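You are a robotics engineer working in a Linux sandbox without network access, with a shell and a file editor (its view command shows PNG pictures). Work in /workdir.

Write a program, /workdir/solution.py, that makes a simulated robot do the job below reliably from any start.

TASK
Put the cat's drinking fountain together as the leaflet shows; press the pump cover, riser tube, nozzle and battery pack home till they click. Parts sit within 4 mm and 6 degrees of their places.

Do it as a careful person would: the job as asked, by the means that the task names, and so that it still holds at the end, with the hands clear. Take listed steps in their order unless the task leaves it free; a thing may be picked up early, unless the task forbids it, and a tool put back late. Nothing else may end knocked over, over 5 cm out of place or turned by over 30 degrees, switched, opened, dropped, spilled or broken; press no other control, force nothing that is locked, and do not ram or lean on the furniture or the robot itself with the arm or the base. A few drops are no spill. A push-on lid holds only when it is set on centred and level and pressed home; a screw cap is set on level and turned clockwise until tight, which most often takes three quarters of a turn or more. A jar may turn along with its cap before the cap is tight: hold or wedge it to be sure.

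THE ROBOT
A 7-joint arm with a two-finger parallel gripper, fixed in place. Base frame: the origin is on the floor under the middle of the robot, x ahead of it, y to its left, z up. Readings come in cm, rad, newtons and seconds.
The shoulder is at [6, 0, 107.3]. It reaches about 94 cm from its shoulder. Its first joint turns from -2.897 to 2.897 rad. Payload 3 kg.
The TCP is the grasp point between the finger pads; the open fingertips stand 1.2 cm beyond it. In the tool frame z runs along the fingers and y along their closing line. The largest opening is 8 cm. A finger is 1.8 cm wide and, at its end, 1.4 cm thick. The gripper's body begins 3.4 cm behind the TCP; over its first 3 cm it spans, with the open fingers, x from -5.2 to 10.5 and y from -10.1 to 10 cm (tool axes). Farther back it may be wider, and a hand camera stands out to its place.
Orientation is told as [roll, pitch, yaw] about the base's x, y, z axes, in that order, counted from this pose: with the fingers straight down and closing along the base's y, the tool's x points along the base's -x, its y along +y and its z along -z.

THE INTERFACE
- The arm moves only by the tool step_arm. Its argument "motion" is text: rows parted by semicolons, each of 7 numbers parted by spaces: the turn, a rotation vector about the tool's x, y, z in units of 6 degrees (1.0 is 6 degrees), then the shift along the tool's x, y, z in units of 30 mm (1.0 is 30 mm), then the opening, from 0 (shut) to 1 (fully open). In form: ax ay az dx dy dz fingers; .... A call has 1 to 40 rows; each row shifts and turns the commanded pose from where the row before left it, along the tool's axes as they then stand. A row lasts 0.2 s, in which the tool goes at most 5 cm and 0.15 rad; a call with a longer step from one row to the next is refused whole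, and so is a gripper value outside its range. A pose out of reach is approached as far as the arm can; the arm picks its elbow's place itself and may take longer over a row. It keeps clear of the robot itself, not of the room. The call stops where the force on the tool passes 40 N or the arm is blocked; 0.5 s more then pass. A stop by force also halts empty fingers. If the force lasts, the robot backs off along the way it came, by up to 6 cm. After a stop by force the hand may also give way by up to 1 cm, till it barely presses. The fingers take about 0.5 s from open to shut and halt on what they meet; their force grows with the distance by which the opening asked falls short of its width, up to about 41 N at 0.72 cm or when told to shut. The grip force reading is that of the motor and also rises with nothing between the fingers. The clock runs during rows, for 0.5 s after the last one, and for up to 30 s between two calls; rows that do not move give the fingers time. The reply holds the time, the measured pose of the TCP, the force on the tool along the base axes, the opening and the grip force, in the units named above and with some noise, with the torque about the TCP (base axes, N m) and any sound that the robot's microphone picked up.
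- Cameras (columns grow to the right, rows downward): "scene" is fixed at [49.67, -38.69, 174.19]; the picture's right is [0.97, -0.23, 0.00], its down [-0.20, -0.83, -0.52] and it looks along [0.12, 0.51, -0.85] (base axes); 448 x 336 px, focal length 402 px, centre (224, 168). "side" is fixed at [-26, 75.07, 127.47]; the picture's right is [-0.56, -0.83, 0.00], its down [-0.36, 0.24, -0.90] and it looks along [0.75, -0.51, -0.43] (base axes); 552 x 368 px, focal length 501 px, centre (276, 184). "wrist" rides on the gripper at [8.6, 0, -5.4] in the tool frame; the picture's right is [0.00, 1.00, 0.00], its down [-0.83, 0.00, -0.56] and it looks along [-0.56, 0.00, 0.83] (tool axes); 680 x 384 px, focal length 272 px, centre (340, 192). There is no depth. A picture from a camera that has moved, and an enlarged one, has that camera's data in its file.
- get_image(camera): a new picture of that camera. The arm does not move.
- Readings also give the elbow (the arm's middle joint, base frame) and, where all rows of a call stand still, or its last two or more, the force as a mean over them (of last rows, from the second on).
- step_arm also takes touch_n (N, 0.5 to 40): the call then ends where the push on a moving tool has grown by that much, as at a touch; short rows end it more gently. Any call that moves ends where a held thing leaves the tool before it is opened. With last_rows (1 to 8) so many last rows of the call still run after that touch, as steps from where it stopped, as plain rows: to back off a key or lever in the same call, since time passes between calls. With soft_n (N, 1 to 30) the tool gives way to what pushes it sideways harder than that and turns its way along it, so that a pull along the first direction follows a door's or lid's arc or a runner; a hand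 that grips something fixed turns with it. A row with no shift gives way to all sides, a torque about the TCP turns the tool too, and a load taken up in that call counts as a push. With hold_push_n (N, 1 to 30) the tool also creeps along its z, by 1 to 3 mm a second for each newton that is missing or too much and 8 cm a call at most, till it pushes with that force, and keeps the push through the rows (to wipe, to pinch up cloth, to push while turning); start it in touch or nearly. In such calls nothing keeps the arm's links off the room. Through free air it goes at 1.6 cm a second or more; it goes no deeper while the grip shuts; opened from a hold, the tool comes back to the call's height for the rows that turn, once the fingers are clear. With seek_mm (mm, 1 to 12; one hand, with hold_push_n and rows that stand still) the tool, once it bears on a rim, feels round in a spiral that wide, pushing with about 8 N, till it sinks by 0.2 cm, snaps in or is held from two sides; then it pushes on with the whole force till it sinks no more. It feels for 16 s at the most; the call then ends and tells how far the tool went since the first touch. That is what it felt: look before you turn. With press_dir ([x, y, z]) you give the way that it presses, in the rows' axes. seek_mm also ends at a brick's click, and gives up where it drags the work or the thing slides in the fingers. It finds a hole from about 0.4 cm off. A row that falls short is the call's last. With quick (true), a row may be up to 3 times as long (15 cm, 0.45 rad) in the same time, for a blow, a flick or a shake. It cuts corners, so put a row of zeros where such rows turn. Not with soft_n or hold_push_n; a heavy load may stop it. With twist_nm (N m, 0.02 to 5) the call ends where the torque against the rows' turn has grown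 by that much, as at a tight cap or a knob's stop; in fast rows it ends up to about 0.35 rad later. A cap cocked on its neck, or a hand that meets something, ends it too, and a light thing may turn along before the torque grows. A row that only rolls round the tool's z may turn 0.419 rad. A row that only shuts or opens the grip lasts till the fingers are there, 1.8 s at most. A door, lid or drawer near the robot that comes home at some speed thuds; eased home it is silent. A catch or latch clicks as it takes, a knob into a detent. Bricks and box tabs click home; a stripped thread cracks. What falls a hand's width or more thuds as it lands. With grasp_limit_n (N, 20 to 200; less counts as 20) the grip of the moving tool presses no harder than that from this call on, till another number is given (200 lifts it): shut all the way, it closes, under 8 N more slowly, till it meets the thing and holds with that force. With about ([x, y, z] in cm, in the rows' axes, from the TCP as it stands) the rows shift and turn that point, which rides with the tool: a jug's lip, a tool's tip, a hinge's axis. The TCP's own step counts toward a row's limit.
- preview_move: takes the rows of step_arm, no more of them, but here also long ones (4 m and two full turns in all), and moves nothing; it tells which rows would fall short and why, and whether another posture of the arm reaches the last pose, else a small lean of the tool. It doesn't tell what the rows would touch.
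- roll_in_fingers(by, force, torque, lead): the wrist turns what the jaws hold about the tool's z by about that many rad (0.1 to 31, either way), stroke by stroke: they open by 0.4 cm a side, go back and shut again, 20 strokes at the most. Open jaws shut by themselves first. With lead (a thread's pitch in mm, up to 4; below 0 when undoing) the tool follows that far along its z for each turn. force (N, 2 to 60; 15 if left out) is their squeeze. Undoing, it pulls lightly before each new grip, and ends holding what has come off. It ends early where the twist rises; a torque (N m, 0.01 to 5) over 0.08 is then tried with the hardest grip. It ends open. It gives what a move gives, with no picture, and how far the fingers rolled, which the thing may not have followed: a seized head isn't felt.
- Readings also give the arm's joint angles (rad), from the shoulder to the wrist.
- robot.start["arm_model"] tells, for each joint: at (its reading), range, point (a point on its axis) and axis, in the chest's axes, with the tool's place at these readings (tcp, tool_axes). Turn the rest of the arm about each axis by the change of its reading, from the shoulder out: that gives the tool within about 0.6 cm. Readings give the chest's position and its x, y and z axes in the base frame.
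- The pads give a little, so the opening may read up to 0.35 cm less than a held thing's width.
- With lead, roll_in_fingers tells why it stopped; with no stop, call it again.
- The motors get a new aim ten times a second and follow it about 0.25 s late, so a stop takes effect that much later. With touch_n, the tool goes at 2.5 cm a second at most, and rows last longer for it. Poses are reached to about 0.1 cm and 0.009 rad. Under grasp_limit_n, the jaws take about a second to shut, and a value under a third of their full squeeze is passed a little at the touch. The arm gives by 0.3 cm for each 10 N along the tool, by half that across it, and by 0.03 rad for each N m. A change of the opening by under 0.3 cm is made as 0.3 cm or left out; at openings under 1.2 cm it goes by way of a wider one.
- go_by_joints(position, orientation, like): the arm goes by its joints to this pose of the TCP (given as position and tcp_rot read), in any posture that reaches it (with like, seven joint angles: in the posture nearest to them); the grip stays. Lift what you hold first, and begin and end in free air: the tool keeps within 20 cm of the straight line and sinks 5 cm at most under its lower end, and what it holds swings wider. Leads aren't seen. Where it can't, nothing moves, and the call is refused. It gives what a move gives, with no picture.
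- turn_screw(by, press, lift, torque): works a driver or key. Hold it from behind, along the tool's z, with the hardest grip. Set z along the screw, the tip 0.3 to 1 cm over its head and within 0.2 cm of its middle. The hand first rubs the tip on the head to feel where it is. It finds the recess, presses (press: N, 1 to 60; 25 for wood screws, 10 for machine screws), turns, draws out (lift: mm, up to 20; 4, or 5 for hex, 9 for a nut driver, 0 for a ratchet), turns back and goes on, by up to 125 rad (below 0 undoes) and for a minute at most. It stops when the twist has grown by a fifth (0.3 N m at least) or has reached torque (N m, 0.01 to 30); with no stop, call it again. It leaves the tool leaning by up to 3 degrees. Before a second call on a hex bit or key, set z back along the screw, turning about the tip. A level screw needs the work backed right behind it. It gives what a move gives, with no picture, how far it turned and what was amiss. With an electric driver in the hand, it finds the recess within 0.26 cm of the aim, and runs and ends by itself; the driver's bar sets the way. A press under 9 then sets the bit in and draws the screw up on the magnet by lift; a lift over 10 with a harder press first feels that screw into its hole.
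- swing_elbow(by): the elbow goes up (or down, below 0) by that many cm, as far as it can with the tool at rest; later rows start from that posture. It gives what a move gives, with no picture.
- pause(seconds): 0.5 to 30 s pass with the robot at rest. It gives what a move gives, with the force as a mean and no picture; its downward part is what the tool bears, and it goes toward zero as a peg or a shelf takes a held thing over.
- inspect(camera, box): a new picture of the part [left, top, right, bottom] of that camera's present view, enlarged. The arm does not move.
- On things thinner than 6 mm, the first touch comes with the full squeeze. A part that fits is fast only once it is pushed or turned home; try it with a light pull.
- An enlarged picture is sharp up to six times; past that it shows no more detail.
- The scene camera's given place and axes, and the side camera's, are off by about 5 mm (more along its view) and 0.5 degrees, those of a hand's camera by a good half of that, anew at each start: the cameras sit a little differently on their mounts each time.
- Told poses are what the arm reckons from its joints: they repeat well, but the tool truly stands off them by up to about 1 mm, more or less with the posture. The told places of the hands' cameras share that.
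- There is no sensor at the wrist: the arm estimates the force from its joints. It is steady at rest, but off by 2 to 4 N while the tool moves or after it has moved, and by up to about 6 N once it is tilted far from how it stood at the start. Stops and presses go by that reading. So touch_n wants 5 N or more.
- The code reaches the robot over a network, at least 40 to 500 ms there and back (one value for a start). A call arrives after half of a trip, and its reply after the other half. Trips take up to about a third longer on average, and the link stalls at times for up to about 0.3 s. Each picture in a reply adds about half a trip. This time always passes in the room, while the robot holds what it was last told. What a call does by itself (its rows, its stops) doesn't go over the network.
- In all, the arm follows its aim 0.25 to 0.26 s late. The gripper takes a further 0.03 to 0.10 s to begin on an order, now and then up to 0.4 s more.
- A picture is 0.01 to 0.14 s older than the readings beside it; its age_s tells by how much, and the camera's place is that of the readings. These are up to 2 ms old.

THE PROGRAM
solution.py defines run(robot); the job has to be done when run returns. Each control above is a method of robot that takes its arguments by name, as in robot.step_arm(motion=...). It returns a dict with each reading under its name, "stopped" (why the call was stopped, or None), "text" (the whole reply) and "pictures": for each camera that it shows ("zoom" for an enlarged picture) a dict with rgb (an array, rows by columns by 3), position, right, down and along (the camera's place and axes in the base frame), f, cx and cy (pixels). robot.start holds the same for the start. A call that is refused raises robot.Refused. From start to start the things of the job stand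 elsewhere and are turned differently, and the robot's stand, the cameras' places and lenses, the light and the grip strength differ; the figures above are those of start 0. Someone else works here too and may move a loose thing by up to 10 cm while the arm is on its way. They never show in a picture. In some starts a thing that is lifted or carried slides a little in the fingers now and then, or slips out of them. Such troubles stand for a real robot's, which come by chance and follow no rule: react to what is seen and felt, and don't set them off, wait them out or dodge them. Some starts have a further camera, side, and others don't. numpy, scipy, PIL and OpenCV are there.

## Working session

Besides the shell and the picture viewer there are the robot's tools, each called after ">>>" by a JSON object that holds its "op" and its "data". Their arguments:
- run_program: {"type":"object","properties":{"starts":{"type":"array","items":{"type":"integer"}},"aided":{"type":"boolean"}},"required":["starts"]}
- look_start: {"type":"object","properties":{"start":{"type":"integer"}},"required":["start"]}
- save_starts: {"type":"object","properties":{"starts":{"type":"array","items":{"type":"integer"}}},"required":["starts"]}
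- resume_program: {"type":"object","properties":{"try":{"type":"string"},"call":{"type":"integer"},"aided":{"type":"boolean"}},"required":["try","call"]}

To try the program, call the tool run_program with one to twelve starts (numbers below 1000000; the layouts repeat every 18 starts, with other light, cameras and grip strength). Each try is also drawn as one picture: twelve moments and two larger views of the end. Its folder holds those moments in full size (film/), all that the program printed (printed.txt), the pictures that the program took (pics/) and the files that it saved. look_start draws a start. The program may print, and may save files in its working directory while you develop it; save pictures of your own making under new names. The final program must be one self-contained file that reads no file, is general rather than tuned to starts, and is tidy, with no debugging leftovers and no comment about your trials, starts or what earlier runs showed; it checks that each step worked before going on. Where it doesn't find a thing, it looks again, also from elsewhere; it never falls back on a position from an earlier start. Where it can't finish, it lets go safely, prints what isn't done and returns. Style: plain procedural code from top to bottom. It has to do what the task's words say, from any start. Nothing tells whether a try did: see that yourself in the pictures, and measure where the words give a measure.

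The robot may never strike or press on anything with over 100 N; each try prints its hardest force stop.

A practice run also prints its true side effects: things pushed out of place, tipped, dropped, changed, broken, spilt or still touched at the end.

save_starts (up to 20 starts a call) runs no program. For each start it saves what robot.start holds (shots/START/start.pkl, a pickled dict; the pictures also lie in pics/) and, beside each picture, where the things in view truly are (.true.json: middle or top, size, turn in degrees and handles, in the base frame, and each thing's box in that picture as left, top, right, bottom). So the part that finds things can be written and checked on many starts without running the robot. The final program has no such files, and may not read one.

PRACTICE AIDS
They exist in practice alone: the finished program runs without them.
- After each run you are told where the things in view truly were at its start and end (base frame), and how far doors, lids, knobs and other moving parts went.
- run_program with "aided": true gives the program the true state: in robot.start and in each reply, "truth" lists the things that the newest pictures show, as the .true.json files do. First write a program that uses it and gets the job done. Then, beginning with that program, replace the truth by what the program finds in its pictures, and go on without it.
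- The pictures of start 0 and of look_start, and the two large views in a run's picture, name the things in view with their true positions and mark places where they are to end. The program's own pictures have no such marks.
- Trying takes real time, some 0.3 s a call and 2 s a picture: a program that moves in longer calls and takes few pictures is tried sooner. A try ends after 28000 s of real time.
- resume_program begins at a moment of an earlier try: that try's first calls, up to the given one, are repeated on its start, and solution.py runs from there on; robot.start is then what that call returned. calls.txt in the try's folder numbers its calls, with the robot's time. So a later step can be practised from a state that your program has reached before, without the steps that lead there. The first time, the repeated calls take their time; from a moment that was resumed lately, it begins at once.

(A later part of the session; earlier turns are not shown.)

```bash
cd /workdir && wc -l src/*.py && cat src/c_arm.py
```

```text
  103 src/a_head.py
  112 src/b_parts.py
  146 src/c_arm.py
  184 src/d_vision.py
  106 src/e_find.py
  145 src/f_plan.py
  400 src/g_look.py
  545 src/h_job.py
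 1741 total


# ---------------------------------------------------------------- moving the arm

DOWN = pose(turn=(0, np.pi, 0))


def hand_at(at, yaw, lean=0.0):
    """The hand with its camera behind it as seen along yaw, and its fingers leaning forward by lean."""
    return pose(at, yaw * UP) @ pose(turn=(0, -lean, 0)) @ DOWN


def bearing(point):
    return heading(point - job.shoulder)


def on_table(radius, angle):
    return job.shoulder * (1, 1, 0) + radius * level(angle) + job.table * UP


def hand_values(T):
    """A hand pose as place, lean and roll of the wrist, with the roll counted within the last joint's range."""
    local = pose(turn=-bearing(T[:3, 3]) * UP) @ T @ DOWN
    axis = np.cross(UP, local[:3, 2])
    lean = axis * tilt_of(local) / max(norm(axis), 1e-9)
    roll = heading((pose(turn=-lean) @ local)[:3, 0])
    return np.r_[T[:3, 3], lean, (roll + 2.36) % (2 * np.pi) - 2.36]


def between(start, end, pace=4.0, turn=0.13):
    """Hand poses, one for each row, on the way from start to end: straight, but for a bend round the robot."""
    first, last = hand_values(start), hand_values(end)
    nearest = min(36, *(norm(v[:2] - job.shoulder[:2]) for v in (first, last)))

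    def poses(shares):
        v = first + shares[:, None] * (last - first)
        out = v[:, :2] - job.shoulder[:2]
        v[:, :2] += out * np.maximum(nearest / norm(out, axis=1, keepdims=True) - 1, 0)
        facing = pose(v[:, :3], heading(out.T)[:, None] * UP)
        return facing @ pose(0 * v[:, :3], v[:, 3:6]) @ pose(0 * v[:, :3], v[:, 6:] * UP) @ DOWN

    shares = np.linspace(0, 1, 61)
    steps = inv(poses(shares[:-1])) @ poses(shares[1:])
    turns = Rotation.from_matrix(steps[:, :3, :3]).magnitude()
    rows = np.r_[0, np.cumsum(np.maximum(norm(steps[:, :3, 3], axis=1) / pace, turns / turn) + 1e-6)]
    return list(poses(np.interp(np.linspace(0, rows[-1], int(rows[-1]) + 2)[1:], rows, shares)))


def motion(start, poses):
    rows = []
    for T in poses:
        step = job.offset @ inv(start) @ T @ inv(job.offset)
        rows.append(' '.join('%.4f' % v for v in (*turn_of(step) / np.radians(6), *step[:3, 3] / 3, job.opening / 8)))
        start = T
    return ';'.join(rows)


def note(reply):
    told = pose(reply['position'], Rotation.from_euler('xyz', reply['tcp_rot']).as_rotvec()) @ DOWN
    job.tool, job.force = told @ job.offset, reply['force']
    job.width, job.squeeze, job.joints = reply['width'], reply['finger_force'], reply['joint angles']
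    job.clicked |= any(word in str(reply.get('heard')) for word in ('snap', 'click'))
    return reply


def send(poses, **options):
    """Run the rows that lead through these poses. Returns why they were stopped, or None."""
    for first in range(0, len(poses), 40):
        stopped = note(job.robot.step_arm(motion=motion(job.aim, poses[first:first + 40]), **options))['stopped']
        job.aim = job.tool if stopped else poses[first:first + 40][-1]
        if stopped:
            return stopped
    return None


def gripping(width):
    """Whether the fingers bear on something of about this width. A low force is read again, since foam gives way."""
    for _ in range(3):
        if job.squeeze < 0.45:
            send([job.aim])
    return job.squeeze >= 0.45 and job.width > 0.5 * width


def check_hold():
    if job.held:
        job.held.last_seen = job.tool[:3, 3]
        if not gripping(job.held.width):
            job.held.pose, job.held = None, None
            raise RuntimeError('it slipped out of the fingers')


def move(goal, pace=4.0):
    """Take the hand straight to a pose through free air."""
    for _ in range(4):
        stopped = send(between(job.aim, goal, pace))
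        check_hold()
        if stopped and 'left the tool' not in stopped:
            raise RuntimeError('the arm was stopped: ' + stopped)
        miss = inv(job.aim) @ job.tool
        close = norm(miss[:3, 3]) < 0.16 and norm(turn_of(miss)) < 0.02
        job.aim = job.aim @ pose(0.25 * miss[:3, 3], 0.25 * turn_of(miss)) if close else job.tool
        if close and not stopped:
            return
    if norm(job.tool[:3, 3] - goal[:3, 3]) > 0.4:
        raise RuntimeError('the hand did not get there')


def rise(by, pace=4.0):
    move(shifted(job.aim, by * UP), pace)


def lower(goal, pace=0.3, touch=6):
    """Go toward a pose till something holds the hand up. Returns how far short of it the hand ended."""
    short = np.inf
    for _ in range(6):
        stopped = send(between(job.aim, goal, pace), touch_n=touch)
        check_hold()
        before, short = short, norm(job.tool[:3, 3] - goal[:3, 3])
        if not stopped or short < 0.15 or (before - short < 0.12 and 'left the tool' not in stopped):
            break
    return short


def set_fingers(opening, **options):
    job.opening = float(np.clip(opening, 0, 8))
    return send([job.aim], **options)


def grasp():
    """Shut the fingers gently, so that they do not jolt the part, and only then squeeze with their full force."""
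    set_fingers(0, grasp_limit_n=20)
    set_fingers(0, grasp_limit_n=200)


def push(force, **options):
    """Push straight down with a force, giving way to what pushes the hand sideways."""
    eased = shifted(job.aim, np.multiply(job.force, (0.012, 0.012, 0)))
    send([eased] * 10, hold_push_n=force, press_dir=[float(v) for v in -job.tool[2, :3]], **options)


def ease_off():
    """Take the push off the hand again."""
    for _ in range(5):
        if job.force[2] > 4:
            send([shifted(job.aim, 0.03 * (job.force[2] - 1) * UP)])
    job.aim = job.tool
```

```bash
cd /workdir && cat src/h_job.py
```

```text
# ---------------------------------------------------------------- picking up and putting down

def grip_at(tip, yaw, lean, place=(0, 0)):
    """The hand with its pads centred over a place and the lowest corner of its fingertips at a height."""
    T = hand_at((*place, tip + 0.9 * np.cos(lean) + 0.75 * abs(np.sin(lean))), yaw, lean)
    return T @ pose((0, 0, -0.3))


def rest_for(kind, hold):
    """How a part so held can be set on the table with the hand clear of it: standing if it can be, else lying."""
    leans = np.arange(-1.5, 1.0, 0.02)
    hands = pose(np.zeros((len(leans), 3)), leans[:, None] * (0, -1, 0)) @ DOWN
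    parts = hands @ hold
    floor, tilts = lowest(kind, parts), np.arccos(np.clip(parts[:, 2, 2], -1, 1))
    middles = apply(parts, centre_of(kind)[None])[:, 0]
    lying = middles[:, 2] - floor + 0.5 * tilts + 3 * np.maximum(tilts - 1.6, 0) + 0.05 * abs(leans)
    costs = np.where(tilts < (0.13 if kind in ('impeller', 'riser', 'battery') else 0.5), tilts, 10 + lying)
    body = box_points(HAND_BOXES, 99)
    costs += 300 * np.maximum(floor + 0.55 - apply(hands, body)[..., 2].min(1), 0)
    costs += 300 * np.maximum(floor - 0.05 - apply(hands, box_points(fingers(2), 99))[..., 2].min(1), 0)
    best = costs.argmin()
    upright = pose(turn=heading(parts[best, :3, 0]) * UP)
    if tilts[best] < 0.04 and apply(upright @ inv(hold), body)[:, 2].min() > 0.51:
        return upright
    return shifted(parts[best], -np.r_[middles[best, :2], floor[best]])


def grips_on_fallen(thing, onward):
    """Ways to hold a part that has fallen over: those that let it be turned upward, or those that only move it."""
    kind, T = thing.kind, thing.pose
    floor, length = lowest(kind, T), 2 * centre_of(kind)[2]
    waist, width = WAISTS[kind]
    upturned = tilt_of(T) > 2.6
    closing = T[:3, 1] if upturned else np.cross(UP, T[:3, 2])
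    width = 2.0 if kind == 'battery' and abs(closing @ T[:3, 1]) < 0.7 else width
    if upturned:
        ways = [(length - waist, 0, 0, width)] if kind == 'battery' else [(waist, k * np.pi / 6, 0, width) for k in range(6)]
    elif onward:
        ways = [(waist, 0, 0, width)]
    else:
        ways = [(along, 0, skew, width) for along in (length / 2 + np.array([0, -1.5, 1.5]) if kind in LYING else [waist])
                for skew in np.arange(-7, 8) * 0.15 if abs(skew) < (1.1 if kind == 'riser' else 0.35)]
        ways += [(length / 2, np.pi / 2, 0, length)] if kind == 'battery' else []
    leans = np.arange(-1.35, 0.9, 0.1) if onward else (0, -0.25, 0.25, -0.5, -0.7)
    lifts, grips = (0, 0.4, 0.8) if width > 4.2 else (0, 0.4), []
    for along, side, skew, across in ways:
        point = apply(T, along * UP[None])[0]
        for flip, lean, lift in product((0, np.pi), leans, lifts):
            tip = max(floor + 0.19, point[2] + 0.3 - 0.9 * np.cos(lean) - 0.75 * abs(np.sin(lean))) + lift
            grip = inv(T) @ grip_at(tip, heading(closing) + np.pi / 2 + side + skew + flip, lean, point[:2])
            cost = 3 * lift + 3 * abs(skew) + (abs(lean - 0.25) if onward else 2 * abs(lean) + 0.3 * abs(along - length / 2))
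            tilt = tilt_of(rest_for(kind, inv(grip))) if onward else 0
            if tilt < tilt_of(T) - 0.7:
                grips.append((grip, (across + 1.8 * abs(np.sin(skew))) / np.cos(skew) + 1.7, across, cost + 8 * tilt))
    return grips


def grips_for(thing, onward, fineness=1):
    """Ways to hold a part as (hand pose in its frame, opening, width, cost).

    Those that lead onward let a standing part be fitted and a fallen one be stood up; the others only move it.
    """
    kind = thing.kind
    if tilt_of(thing.pose) > FALLEN and kind in WAISTS:
        return grips_on_fallen(thing, onward)
    tip, width = GRIPS[kind][0 if onward else 1]
    yaws = np.linspace(0, 2 * np.pi, {'battery': 2, 'riser': 12}.get(kind, 24 * fineness), endpoint=False)
    leans = np.linspace(-0.75, 0.45, 8 * fineness + 1)
    if onward:
        leans = leans[abs(leans) < (0.46 if kind in (*WIDE, 'filter', 'flower') else 0.31 if kind == 'battery' else 0.01)]
    return [(grip_at(tip, yaw, lean), width + 1.5, width, 4 * abs(lean) + 10 * abs(thing.pose[2, :3] @ level(yaw + np.pi / 2)))
            for yaw, lean in product(yaws, leans)]


def seat_of(thing):
    """The pose in which a part belongs, on the part that takes it as that was last measured."""
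    mate, height, entry = STEPS[thing.kind]
    T = named(mate).pose
    if thing.kind == 'filter':
        place = apply(T, POCKETS)[sum(other.fitted for other in job.things if other.kind == 'filter')]
    else:
        place = apply(T, (job.table + height + entry - T[2, 3]) * UP[None])[0]
    return pose((*place[:2], job.table + height), heading(named('holder').pose[:3, 0]) * UP)


def seatings(thing, grip, maps):
    """The turns in which a part so held may go onto its seat: the hand's poses, the turns and their costs.

    The riser has twelve flats, which have to be in line with those in the basket's hub.
    """
    count, first = {'basket': (3, 0), 'battery': (2, 0), 'riser': (12, 0.5)}.get(thing.kind, (24, 0))
    turns = pose(np.zeros((count, 3)), (np.arange(count)[:, None] + first) * 2 * np.pi / count * UP)
    seat, entry = seat_of(thing), STEPS[thing.kind][2]
    hands = seat @ turns @ grip
    short = np.maximum(0.15 - headroom(maps[0], hands, HAND).min(1), 0)
    costs = risk(maps, shifted(hands, short[:, None] * UP)) + np.where(short < 1.1, 2.5 * short, np.inf)
    costs += strain(shifted(hands, (entry + 3) * UP))
    if thing.kind == 'filter':
        askew = abs(hands[:, :3, 1] @ level(heading(seat[:3, 3] - named('basket').pose[:3, 3])))
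        costs += np.where(askew < 0.3, 2 * askew, np.inf)
    for index in np.flatnonzero(np.isfinite(costs)) if thing.kind in ('filter', 'battery') else ():
        eye = (hands[index] @ job.mount)[:3, 3] + (entry + 1) * UP
        costs[index] += 2 * hidden(apply(seat, ring(2.0, entry + 1)), eye, others_than(thing)).mean()
    return hands, turns, costs


def out_of_sight(thing, hand):
    """The share of a part that other things hide from the camera of a hand at this pose."""
    points = apply(thing.pose, SHAPES[thing.kind][0].points[::10])
    return hidden(points, (hand @ job.mount)[:3, 3], others_than(thing)).mean()


def choose_grip(thing, onward):
    """The best grip on a part that keeps the hand clear of everything and the part in view, or None."""
    maps = relief(thing)
    for fineness in (1, 3):
        grips = grips_for(thing, onward, fineness)
        if not grips:
            return None
        hands = thing.pose @ np.array([grip[0] for grip in grips])
        openings = np.minimum([grip[1] for grip in grips], 8)
        costs = np.array([grip[3] for grip in grips]) + job.random.uniform(0, 0.7 * thing.mishaps, len(grips))
        for opening in set(openings):
            costs[openings == opening] += risk(maps, hands[openings == opening], opening)
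        if np.isfinite(costs).sum() > 3:
            break
    order = np.argsort(costs)
    costs[order[40:]] = np.inf
    for index in order[:40][np.isfinite(costs[order[:40]])]:
        costs[index] += 4 * out_of_sight(thing, shifted(hands[index], 5 * UP))
        if onward and tilt_of(thing.pose) < FALLEN:
            costs[index] += seatings(thing, grips[index][0], maps)[2].min()
    best = cheapest(hands, costs, 5)
    return None if best is None else grips[best][:3]


def find_flats():
    """Feel round the standing riser with light grips, then hold it by two of its twelve flats, where it is thinnest."""
    for _ in range(3):
        start, widths = job.aim, []
        turns = np.arange(5) * np.pi / 30 * np.sign(hand_values(start)[6] - 0.785)
        for turn in turns:
            set_fingers(2.0)
            send([start @ pose(turn=turn * UP)])
            set_fingers(0, grasp_limit_n=20)
            widths.append(job.width)
        thinnest = turns[2] + np.angle(-np.exp(12j * (turns - turns[2])) @ widths) / 12
        set_fingers(2.0)
        send(between(job.aim, start @ pose(turn=thinnest * UP)))
        grasp()
        if job.width < np.mean(widths) - 0.005:
            return


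def pick(thing, grip, opening, width):
    """Look at a part once more from just above it and take it. Returns False if it lies the other way round."""
    before = thing.pose
    job.opening = min(opening, 8)
    travel(shifted(before @ grip, 5 * UP))
    if out_of_sight(thing, job.tool) < 0.5 and not measure(thing, 0.8):
        thing.pose, thing.last_seen = None, middle_of(thing)
        raise RuntimeError('it is no longer where it was')
    if (thing.pose[:3, 2] @ before[:3, 2]) < 0.9:
        return False
    goal = thing.pose @ grip
    move(shifted(goal, 3 * UP))
    if lower(goal, 0.5, 7) > 0.3:
        raise RuntimeError('the hand met something on its way down')
    if thing.kind == 'sleeve':
        set_fingers(FOAM_OPENING)
        job.opening = min(job.opening, job.width)       # dented foam would not follow the fingers outward
    else:
        grasp()
    slack = 1.1 if thing.kind == 'sleeve' or opening > width + 2 else 0.5
    if not gripping(width) or abs(job.width - (width - 0.15)) > slack:
        raise RuntimeError('the fingers missed it')
    hold = inv(job.tool) @ thing.pose
    swing = np.cross(hold[:3, 2], (0, 1, 0))
    if width < 6:
        hold = pose(turn=-np.arcsin(hold[1, 2]) * swing / norm(swing)) @ hold
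    hold[1, 3] -= apply(hold, centre_of(thing.kind)[None])[0, 1]
    job.held, job.hold, thing.width = thing, hold, width
    if thing.kind == 'riser' and tilt_of(thing.pose) < 0.1:
        find_flats()
    return True


def measure_hold(more=np.zeros((0, 3))):
    """Measure how the part now sits in the fingers. Returns the picture, which also shows the further points, or None."""
    kind = job.held.kind
    turning = TURNING.get(kind, 0) if abs(job.hold[2, 2]) > 0.85 else 0.1
    squash = np.diag([1, job.width / job.held.width if kind == 'sleeve' else 1, 1, 1])
    for wide in (1, 3):
        pic = picture(np.vstack([around(kind, job.tool @ job.hold, 0.7 * wide), more]))
        reach, spread = np.array([(0.5, 0.1, 0.7, 0.02, 0.2), (0.2, 0.05, 0.2, 0.01, 0.06)]) * wide
        T, quality = fit([pic], SHAPES[kind], pic.tool @ squash @ job.hold, (*reach, turning), (),
                         pic.tool @ pose((0, 0, 0.6)), (*spread, turning))
        if quality > 0.28:
            hold = inv(pic.tool @ squash) @ T
            job.hold = pose(hold[:3, 3], turn_of(hold))
            return pic
    return None


def let_go():
    """Open the fingers a little, then lift the hand straight off the part."""
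    thing, job.held = job.held, None
    thing.pose = job.tool @ job.hold
    set_fingers(max(job.width + 1.3, thing.width + 1))
    rise(2.5, 1.0)
    rise(4)


def bare(points):
    """Whether each point has been seen to be bare table."""
    return np.any([share(view, view.table, points[..., None, :]) > 0 for view in job.views], 0)


def put_down():
    """Set the held part on a free spot of the table, standing if the grip allows it."""
    thing = job.held
    maps, radius, rest = relief(thing), LOOKS[thing.kind][2], rest_for(thing.kind, job.hold)
    spots = np.array([on_table(r, job.toward + a) for r in np.arange(34, 68, 3.0) for a in np.arange(-1.5, 1.5, 3.5 / r)])
    rings = spots[:, None] + np.vstack([ring(r, 0, 16) for r in np.arange(0.5, radius + 3, 1.0)])
    free = (maps[1][lookup(maps[1], cells(rings))].max(1) == 0) & (bare(rings[:, -16:]).mean(1) > 0.9)
    spots = spots[free & (norm(spots - named('bowl').pose[:3, 3], axis=1) > 20)]
    spots = spots[np.argsort(norm(spots - job.tool[:3, 3], axis=1))]
    places = np.array([pose(spot, (bearing(spot) + turn) * UP) @ rest for spot in spots[::1 + len(spots) // 40]
                       for turn in np.arange(12) * np.pi / 6]).reshape(-1, 4, 4)
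    if not len(places):
        raise RuntimeError('there is no free spot on the table')
    hands = places @ inv(job.hold)
    costs = risk(maps, hands, thing.width + 1.5) + 0.02 * norm(places[:, :3, 3] - job.tool[:3, 3], axis=1)
    for grip, opening, _, _ in sorted(grips_for(SimpleNamespace(kind=thing.kind, pose=rest), True), key=lambda g: g[3])[:1]:
        costs += np.minimum(risk(maps, shifted(places @ grip, 0.5 * UP), opening), 10)
    facing = (hands[:, :2, 2] * level(heading((hands[:, :3, 3] - job.shoulder).T))[:, :2]).sum(1)
    costs += np.where(hands[:, 2, 2] > -0.6, 2 * (1 + facing), 0)
    costs += 4 * np.maximum(abs(heading((places[:, :3, 3] - job.shoulder).T)) - 1.6, 0)
    best = cheapest(hands, costs, 4)
    if best is None:
        raise RuntimeError('no free spot on the table can be reached')
    travel(shifted(hands[best], 3 * UP), feeling=True)
    measured = measure_hold() is not None
    goal = places[best] @ inv(job.hold)
    lower(shifted(goal, 1.0 * UP), 0.5)
    lower(shifted(goal, (-0.25 if measured else -1.5) * UP), 0.15)
    let_go()
    thing.pose, thing.astray = places[best], not measured or tilt_of(rest) > 0


def draw_nearer(thing):
    """Hook the shut fingers inside the rim of a wide part whose hub is out of reach, and draw it toward the robot."""
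    middle, maps, tip = thing.pose[:3, 3], relief(thing), 0.55 if thing.kind == 'dish' else 1.1
    yaws, hands, pulls, costs = bearing(middle) + np.pi + np.arange(-5, 6) * 0.2, [], [], []
    for yaw, length, lean in product(yaws, (4, 7, 10), (-0.6, -0.75)):
        swept = middle + ring(LOOKS[thing.kind][2], 0, 48) + np.linspace(1, length, 6)[:, None, None] * level(yaw)
        hands.append(grip_at(job.table + tip, yaw, lean, (middle + 5.3 * level(yaw))[:2]))
        pulls.append(length * level(yaw))
        far = max(norm((middle + pulls[-1] - job.shoulder)[:2]) - 82, 0)
        costs.append(np.inf if maps[0][lookup(maps[0], cells(swept))].any() else far + 0.1 * length)
    hands = np.array(hands)
    best = cheapest(hands, costs + risk(relief(), hands, 0) + risk(maps, shifted(hands, np.array(pulls)), 0), 3)
    if best is None:
        raise RuntimeError('the hand cannot get at it')
    job.opening = 0
    travel(shifted(hands[best], 3 * UP))
    lower(shifted(hands[best], -0.2 * UP), 0.2)
    move(shifted(job.aim, pulls[best] * (1 + 1 / norm(pulls[best]))), 0.6)
    rise(4)
    thing.pose = shifted(thing.pose, pulls[best])


# ---------------------------------------------------------------- fitting the parts

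def measure_mate(pic, mate, others):
    """Measure the part that is to take the next one: close round its last place and, failing that, more widely."""
    turning, results = TURNING.get(mate.kind, 0), []
    for wide in (1, 3):
        reach, spread = np.array([(0.45, 0.45, 0, 0, 0, turning), (0.1, 0.1, 0, 0, 0, turning)]) * wide
        results.append(fit([pic], SHAPES[mate.kind], mate.pose, reach, others, spread=spread))
        if results[-1][1] > 0.45:
            break
    T, quality = results[-1] if results[-1][1] > results[0][1] + 0.1 else results[0]
    if quality < 0.3:
        raise RuntimeError('its seat is not where it was')
    mate.pose = T


def measure_seat(thing, grip):
    """Measure a seat that may be hidden later on, from above where the hand is going to hold the part."""
    mate = named(STEPS[thing.kind][0])
    hands, _, costs = seatings(thing, grip, relief(thing))
    travel(shifted(hands[costs.argmin()], max(STEPS[thing.kind][2] + 2.5, 7.2) * UP))
    measure_mate(picture(around(mate.kind, mate.pose, 1)), mate, others_than(mate))


def line_up(thing, turn, height, aside):
    """Hold the part over its seat, measuring both in one picture, till they are in line."""
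    mate = named(STEPS[thing.kind][0])
    for _ in range(3):
        pic = measure_hold(apply(seat_of(thing), ring(2.6, STEPS[thing.kind][2])))
        if pic is None or tilt_of(pic.tool @ job.hold) > 0.25:
            raise RuntimeError('it is not in the fingers as it should be')
        rim, wall = apply(seat_of(thing), ring(2.3, 0.6)), (SHAPES['bowl'], named('bowl').pose)
        walled_off = thing.kind == 'filter' and hidden(rim, pic.pose[:3, 3], [wall]).mean() > 0.15
        if thing.kind not in WIDE and not walled_off:
            measure_mate(pic, mate, others_than(mate) + [(SHAPES[thing.kind], pic.tool @ job.hold)])
        goal = shifted(seat_of(thing) @ turn @ inv(job.hold), aside)
        off = (goal @ job.hold - pic.tool @ job.hold)[:2, 3]
        there = norm(off) < 0.12 and norm(turn_of(inv(goal) @ pic.tool)) < 0.02
        move(shifted(goal, height * UP), 1.0)
        if there:
            break
    return goal


def work_down(goal):
    """Ease a part that has caught on the riser past the catch, rocking and twisting it under a firm push."""
    heights = []
    while job.tool[2, 3] > goal[2, 3] + 0.3 and len(heights) < 14:
        heights.append(job.tool[2, 3])
        if len(heights) > 4 and heights[-5] < heights[-1] + 0.1:
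            break
        pressed = shifted(goal, max(heights[-1] - goal[2, 3] - min(0.45 + 0.15 * len(heights), 0.9), 0) * UP)
        pivot = pose((pressed @ job.hold)[:3, 3] + UP)
        turns = (*0.04 * level(len(heights) + np.arange(5) * np.pi / 2), (-1) ** len(heights) * 0.5 * UP, 0 * UP)
        way = [job.aim, pressed] + [pivot @ pose(turn=turn) @ inv(pivot) @ pressed for turn in turns]
        send([T for a, b in zip(way, way[1:]) for T in between(a, b, 0.3, 0.08)] + [pressed] * 2)
        check_hold()
        if job.force[2] < 7:
            lower(goal, 0.2)
    ease_off()


def bring_home(thing, seated):
    """Lower the held part onto its seat, feeling for the way in, and press it till it clicks if it is one that does.

    Returns False if it found no way in and has to be lifted again.
    """
    kind, job.clicked = thing.kind, False
    floor = max(0.12 - headroom(relief(thing)[0], seated, HAND).min(), 0.05)
    enough = seated[2, 3] + max(floor + 0.25, CLICKS.get(kind, 0))
    lower(shifted(seated, floor * UP), 0.2)
    if kind in ('basket', 'flower'):
        if job.tool[2, 3] > seated[2, 3] + STEPS[kind][2] - 0.25:
            return False
        work_down(shifted(seated, floor * UP))
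        return True
    if job.tool[2, 3] > enough and floor < 0.1 and kind != 'filter':       # forcing a filter would turn the basket
        if job.tool[2, 3] > seated[2, 3] + 0.8:
            push(10, seek_mm=3)
        else:
            push(12)        # it is nearly in, and feeling round would drag what lies below
        ease_off()
    if job.tool[2, 3] > enough:
        return False
    if kind in CLICKS:
        for force in (12, 17, 22, 26, 30, 30, 30):
            if not job.clicked:
                push(force)
        ease_off()
        thing.clicked |= job.clicked
    return True


def insert(thing):
    """Carry the held part to its seat, bring it home and let it go."""
    hands, turns, costs = seatings(thing, inv(job.hold), relief(thing))
    entry = STEPS[thing.kind][2]
    best = cheapest(hands, costs, entry + 2)
    if best is None:
        raise RuntimeError('its seat cannot be reached with this grip')
    travel(shifted(hands[best], (entry + 1.5) * UP), feeling=True)
    for aside in np.vstack([np.zeros((2, 3)), ring(0.15, 0, 6)[[0, 3, 1, 4, 2, 5]]]):
        seated = line_up(thing, turns[best], entry + 0.8, aside)
        if bring_home(thing, seated):
            let_go()
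            return
        rise(entry + 0.8 + seated[2, 3] - job.tool[2, 3], 1.0)
    raise RuntimeError('it would not go in')


def upright_on_seat(thing):
    """The pose on its seat that is nearest to a part's present one.

    A part that reaches well into its seat cannot stand just beside it, so such a seat is taken to be where the part is.
    """
    seat = seat_of(thing)
    if STEPS[thing.kind][2] > 0.8 and norm((thing.pose - seat)[:2, 3]) < 1.5:
        seat[:2, 3] = thing.pose[:2, 3]
    turn = heading((inv(seat) @ thing.pose)[:3, 0])
    if thing.kind == 'basket':
        turn -= (turn + np.pi / 3) % (2 * np.pi / 3) - np.pi / 3
    return seat @ pose(turn=turn * UP)


def note_if_home(thing):
    """Count a part as fitted if it has been measured on its seat and, if it is one that clicks, has clicked."""
    seat = upright_on_seat(thing)
    miss = inv(seat) @ thing.pose
    straight = tilt_of(miss) < 0.09 and abs(heading(miss[:3, 0])) < 0.04 + 0.01 * thing.mishaps
    if straight and max(norm(miss[:2, 3]), abs(miss[2, 3])) < 0.35 and thing.clicked == (thing.kind in CLICKS):
        thing.pose, thing.fitted = seat @ pose(miss[:3, 3] * (1, 1, 0)), True
    return thing.fitted


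def check_seated(thing):
    """Look whether the part that was just let go sits on its seat, and note exactly where."""
    set_fingers(8)
    thing.pose = upright_on_seat(thing)
    pic = picture(around(thing.kind, thing.pose, 1.5))
    shape, others, turning = SHAPES[thing.kind], others_than(thing), TURNING.get(thing.kind, 0)
    thing.pose, quality = fit([pic], shape, thing.pose, (0.4, 0.4, 0.6, 0.1, 0.1, turning), others,
                              spread=(0.2, 0.2, 0.2, 0.03, 0.03, turning))
    if quality < 0.3 or not note_if_home(thing):
        raise RuntimeError('it does not seem to sit home')
    thing.pose = fit([pic], shape, thing.pose, (0.2, 0.2, 0, 0, 0, turning), others)[0]


def advance(thing):
    """Bring a part that has been found one stage nearer to its seat: move it, stand it up, fit it or push it home."""
    miss = (thing.pose - upright_on_seat(thing))[:3, 3]
    entered = norm(miss[:2]) < 0.5 and miss[2] < STEPS[thing.kind][2] - 0.2 and tilt_of(thing.pose) < 0.2
    fallen = tilt_of(thing.pose) > FALLEN
    onward = choose_grip(thing, True)
    grip = onward or choose_grip(thing, False)
    if grip is None and thing.kind in WIDE and thing.pose[2, 3] < job.table + 0.3:
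        draw_nearer(thing)
        return
    if grip is None:
        raise RuntimeError('the hand cannot get at it')
    if onward and thing.kind in (*WIDE, 'filter') and not fallen and not entered:
        measure_seat(thing, grip[0])
    if not pick(thing, *grip):
        return
    if entered and (bring_home(thing, upright_on_seat(thing) @ inv(job.hold)) or thing.clicked):
        let_go()
        check_seated(thing)
    elif onward and not fallen:
        rise(2.5, 1.0)
        insert(thing)
        check_seated(thing)
    else:
        rise(2.5, 1.0)
        rise(4)
        measure_hold()
        put_down()


def put_aside():
    if job.held:
        rise(5, 1.5)
        put_down()


def set_down_here():
    if job.held:
        lower(shifted(job.aim, (job.table + 1.5 - job.aim[2, 3]) * UP), 0.4)
        let_go()


def draw_back():
    job.held = None
    set_fingers(job.width + 1)
    rise(5, 1.5)


def get_clear():
    """After a mishap: put down what the hand still holds, on a free spot or else right below, and lift the hand."""
    for step in (put_aside, set_down_here, draw_back):
        try:
            step()
        except Exception as trouble:
            print('While getting clear: %s.' % trouble)


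def fit_part(thing):
    """Get one part onto its seat, trying afresh after a mishap. Returns whether it is fitted."""
    troubles = ['']
    while not thing.fitted and len(troubles) < 15:
        try:
            job.opening = 8
            if troubles[-1] or thing.kind == 'basket':
                check_bowl()
            if not locate(thing):
                raise RuntimeError('it is not to be found')
            thing.astray = False
            if not note_if_home(thing):
                advance(thing)
            troubles.append('')
        except Exception as trouble:
            print('The %s: %s.' % (thing.kind, trouble))
            troubles.append(str(trouble))
            get_clear()
            thing.mishaps, thing.astray = thing.mishaps + 1, True
        if troubles.count('it is not to be found') == 2 or troubles.count('the hand cannot get at it') == 4:
            break
    return thing.fitted


def begin(robot):
    job.robot, job.offset, job.mount_error, job.clicked = robot, np.eye(4), np.eye(4), False
    note(robot.start)
    job.aim, job.opening, job.held, job.hold = job.tool, 8, None, None
    job.mount = inv(job.tool) @ camera_of(robot.start['pictures']['wrist'])
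    job.shoulder = np.add(robot.start['chest position'], robot.start['arm_model']['point'][0])
    job.table, job.leaflet, job.views, job.random = 74.0, None, [], np.random.default_rng(0)
    kinds = ['bowl', 'holder', 'block'] + [kind for kind in STEPS for _ in range(3 if kind == 'filter' else 1)]
    job.things = [SimpleNamespace(kind=kind, pose=None, last_seen=None, fitted=kind in ('bowl', 'holder'), seen=False,
                                  astray=False, clicked=False, mishaps=0) for kind in kinds]
    scene = camera_of(robot.start['pictures']['scene'])
    job.middle = scene[:3, 3] + scene[:3, 2] * (job.table - scene[2, 3]) / scene[2, 2]
    job.toward = bearing(job.middle)


def get_bearings():
    """Find the bowl and the leaflet and calibrate the camera, starting over if that goes wrong."""
    for _ in range(3):
        try:
            find_bowl()
            if job.leaflet is None:
                find_leaflet()
            calibrate()
            return
        except RuntimeError as trouble:
            print('Looking again: %s.' % trouble)
    raise RuntimeError('the bowl and the leaflet could not be measured')


def run(robot):
    begin(robot)
    parts = [thing for thing in job.things if thing.kind in STEPS]
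    try:
        get_bearings()
        survey()
        for thing in parts:
            if not fit_part(thing):
                break
        rise(8)
    except Exception as trouble:
        print('Stopped: %s.' % trouble)
    left = [thing.kind for thing in parts if not thing.fitted]
    print('Not fitted: %s.' % ', '.join(left) if left else 'The fountain is put together.')
```

```bash
cd /workdir && cat ed.py && cat lg.py && cat build.py && cat src/dbg.py 2>/dev/null || cat dbg.py
```

```text
def sub(f,a,b):
    f='/workdir/src/'+f if '/' not in f else f
    s=open(f).read();assert s.count(a)==1,(f,s.count(a),a);open(f,'w').write(s.replace(a,b))
def fn(f,name,text):
    import re
    f='/workdir/src/'+f;s=open(f).read()
    m=re.search(r'^def %s\(.*?(?=^\n\n(def |# --|[A-Z_]+ = )|\Z)'%name,s,re.S|re.M);assert m,name
    open(f,'w').write(s[:m.start()]+text.lstrip('\n')+s[m.end():])
import sys,re,glob
a=sys.argv[1].split('.');D=sorted(glob.glob('/workdir/runs/%03d_start%s'%(int(a[0]),a[1] if a[1:] else '*')))[0]
lo,hi=int(sys.argv[2]),int(sys.argv[3]);pat=sys.argv[4] if sys.argv[4:] else '.'
for l in open(D+'/log.txt'):
    w=l.split()
    if w and w[0].isdigit() and lo<=int(w[0])<=hi and re.search(pat,l) and not re.match(r'>(measure|line_up|locate|overview|choose|let_go)|=',w[2]):
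        l=' '.join([w[0]]+w[2:]).replace('stopped in row','STOP').replace('the force on the tool changed by as much as was asked','touch').replace("{'touch_n': ","T{").replace("{'hold_push_n': ","P{").replace(', ',' ').replace('-0. ','0 ').replace('0. ','0 ')
        l=re.sub(r'; the commanded.*','',l)
        print(l[:170])
import glob,sys,re
s=''.join(open(f).read() for f in sorted(glob.glob('/workdir/src/[a-z]_*.py')))
if 'final' not in sys.argv:
    for a in sys.argv[1:]: s+='\n\n'+open(a).read()
    names=[n for n in 'find_bowl calibrate survey locate measure choose_grip pick measure_hold put_down line_up insert press let_go check_seated advance get_clear overview check_bowl find_leaflet leaflet_in hunt examine pose_in colour_peaks confirm work_down bring_home find_flats measure_seat draw_nearer'.split() if 'def %s('%n in s]
    s+='\nWRAP=%r\n'%names+open('/workdir/dbg.py').read()
open('/workdir/solution.py','w').write(s);compile(s,'s','exec');print(len(s.splitlines()),'lines')


# ---- development logging
import pickle as _pk, time as _tm, traceback as _tb
_N={'cat fountain bowl':'bowl','fountain pump':'pump','impeller':'impeller','pump cover':'cover','foam sleeve':'sleeve','riser tube':'riser','filter basket':'basket','carbon filter':'filter','steel drinking dish':'dish','flower spout':'flower','nozzle':'nozzle','battery pack':'battery','small drying block':'block','fountain leaflet':'leaflet'}
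_L=[];_P=[];_S=dict(truth=None,calls=0,stack=[])
def _log(*a): _L.append('%4d %6.1f '%(_S['calls'],_S.get('t',0))+' '*len(_S['stack'])+' '.join(np.array2string(x,precision=2,suppress_small=True,max_line_width=200) if isinstance(x,np.ndarray) else str(x) for x in a))
class _Rob:
    def __init__(s,r): s.r=r;s.start=r.start;s.Refused=r.Refused
    def __getattr__(s,n):
        def f(**k):
            _S['calls']+=1
            try: r=getattr(s.r,n)(**k)
            except s.r.Refused as e: _log('REFUSED',n,str(e)[:200]);raise
            if r.get('truth') and n in('get_image','inspect'):
                _S['truth']=r['truth']
            if n=='step_arm':
                _S['t']=r['time']
                _log('step',k['motion'].count(';')+1,{a:b for a,b in k.items() if a not in('motion','press_dir')} or '',r['position'],r['tcp_rot'],'F',r['force'],'w',r['width'],r['finger_force'],r.get('heard') or '',(r['stopped'] or '')[:150],r['text'].replace('\n','|')[:260] if 'seek_mm' in k else '','Q',' '.join('%.1f'%v for v in r['joint angles']))
            if n in('go_by_joints','swing_elbow'): _log(n,r['position'],r['tcp_rot'],r['stopped'],'Q',r['joint angles'])
            if n=='preview_move' and 'fall short' in r['text']: _log('preview',r['text'][:260])
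            return r
        return f
def _wrap(name):
    g=globals()[name]
    def f(*a,**k):
        _log('>'+name,*[x.kind for x in a if hasattr(x,'kind')]);_S['stack'].append(name)
        try: r=g(*a,**k)
        except RuntimeError as e: _log('!',e);raise
        except Exception as e: _log('!BUG',_tb.format_exc()[-600:].replace('\n','|'));print('BUG',repr(e));raise
        finally: _S['stack'].pop()
        if name=='choose_grip': _log('grip',a[1],None if r is None else (hand_values(a[0].pose@r[0]).round(2).tolist(),r[1:]))
        if name=='calibrate': _log('cal',job.table,job.mount_error[:3,3],turn_of(job.mount_error)*1000,'offset',job.offset[:3,3],'bowl',named('bowl').pose[:3,3],np.degrees(turn_of(named('bowl').pose)[2]).round(1))
        if name=='survey': _log('stock',[(t.kind,None if t.pose is None else middle_of(t).round(1).tolist()[:2]) for t in job.things])
        if name in('measure','examine','hunt','bring_home'): _log('=',r)
        if name=='leaflet_in': _log('leaflet',r[0][:3,3],np.degrees(heading(r[0][:3,1])).round(),r[1])
        if name=='colour_peaks': _log('peaks',np.array(r))
        return r
    globals()[name]=f
for _n in WRAP: _wrap(_n)
_picture=picture
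def picture(*a):
    p=_picture(*a);p.id=len(_P);p.truth=_S['truth']
    _P.append(dict(jpg=cv2.imencode('.png',p.rgb)[1],pose=p.pose,f=p.f,centre=p.centre,tool=p.tool,width=p.width,truth=p.truth,where='/'.join(_S['stack']),fits=[],table=job.table,middle=getattr(job,'middle',None),leaflet=job.leaflet,
        things=[(t.kind,t.pose,t.fitted) for t in job.things],held=job.held and job.held.kind,hold=job.hold,call=_S['calls']));return p
_fit=fit
def fit(pic,shape,T,reach,others=(),frame=None,spread=None):
    R,q=_fit(pic,shape,T,reach,others,frame,spread)
    if 'pose_in' in _S['stack']: return R,q
    return _report(pic[-1],shape,T,R,q,reach,others,frame,spread)
_pose_in=pose_in
def pose_in(pics,thing,point,reach):
    R,q=_pose_in(pics,thing,point,reach);_P[pics[0].id]['examine']=(thing.kind,[p.id for p in pics],point,reach)
    for p in pics: _report(p,SHAPES[thing.kind],pose(point-centre_of(thing.kind)),R,q,reach,(),None,None,p is not pics[-1])
    return R,q
def _report(pic,shape,T,R,q,reach,others,frame,spread,quiet=False):
    kind=([k for k,v in SHAPES.items() if v[0] is shape[0]]+['fingers'])[0]
    err=''
    if pic.truth and kind in _N.values():
        h={'bowl':8.4,'block':1.6,'battery':6.2}.get(kind) or shape[0].outline[:,1].max()
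        c=apply(R,np.array([[0,0,h/2]]))[0];t=[x for x in pic.truth if _N.get(x['name'])==kind]
        if t:
            t=min(t,key=lambda x:norm(x['centre']-c));tc=np.array(t['centre'])-(1.8*level(np.radians(t['yaw'])) if kind=='bowl' else 0)
            err='ERR %s tilt %.1f/%s'%(np.round(c-tc,2).tolist(),np.degrees(tilt_of(R)),t['tilt'])
    F=pic.tool if 'measure_hold' in _S['stack'] or kind=='fingers' else np.eye(4)
    if not quiet: _log('fit#%d'%pic.id,kind,'q%.2f'%q,'d',F[:3,:3].T@(R-T)[:3,3],np.degrees(F[:3,:3].T@turn_of(R@inv(T))).round(1),err)
    _P[pic.id]['fits'].append(dict(kind=kind,n=len(shape),T0=T,T=R,q=q,reach=reach,frame=frame,spread=spread,others=[(([k for k,v in SHAPES.items() if v is s]+[None])[0],t) for s,t in others]))
    return R,q
_run=run
def run(robot):
    t=_tm.process_time()
    try: _run(_Rob(robot))
    except Exception: print(_tb.format_exc()[-1500:]);_log(_tb.format_exc())
    print('calls',_S['calls'],'pics',len(_P),'cpu %.0f'%(_tm.process_time()-t),'t',_S.get('t'))
    open('log.txt','w').write('\n'.join(_L)+'\n');_pk.dump(_P,open('pics.pkl','wb'))
```

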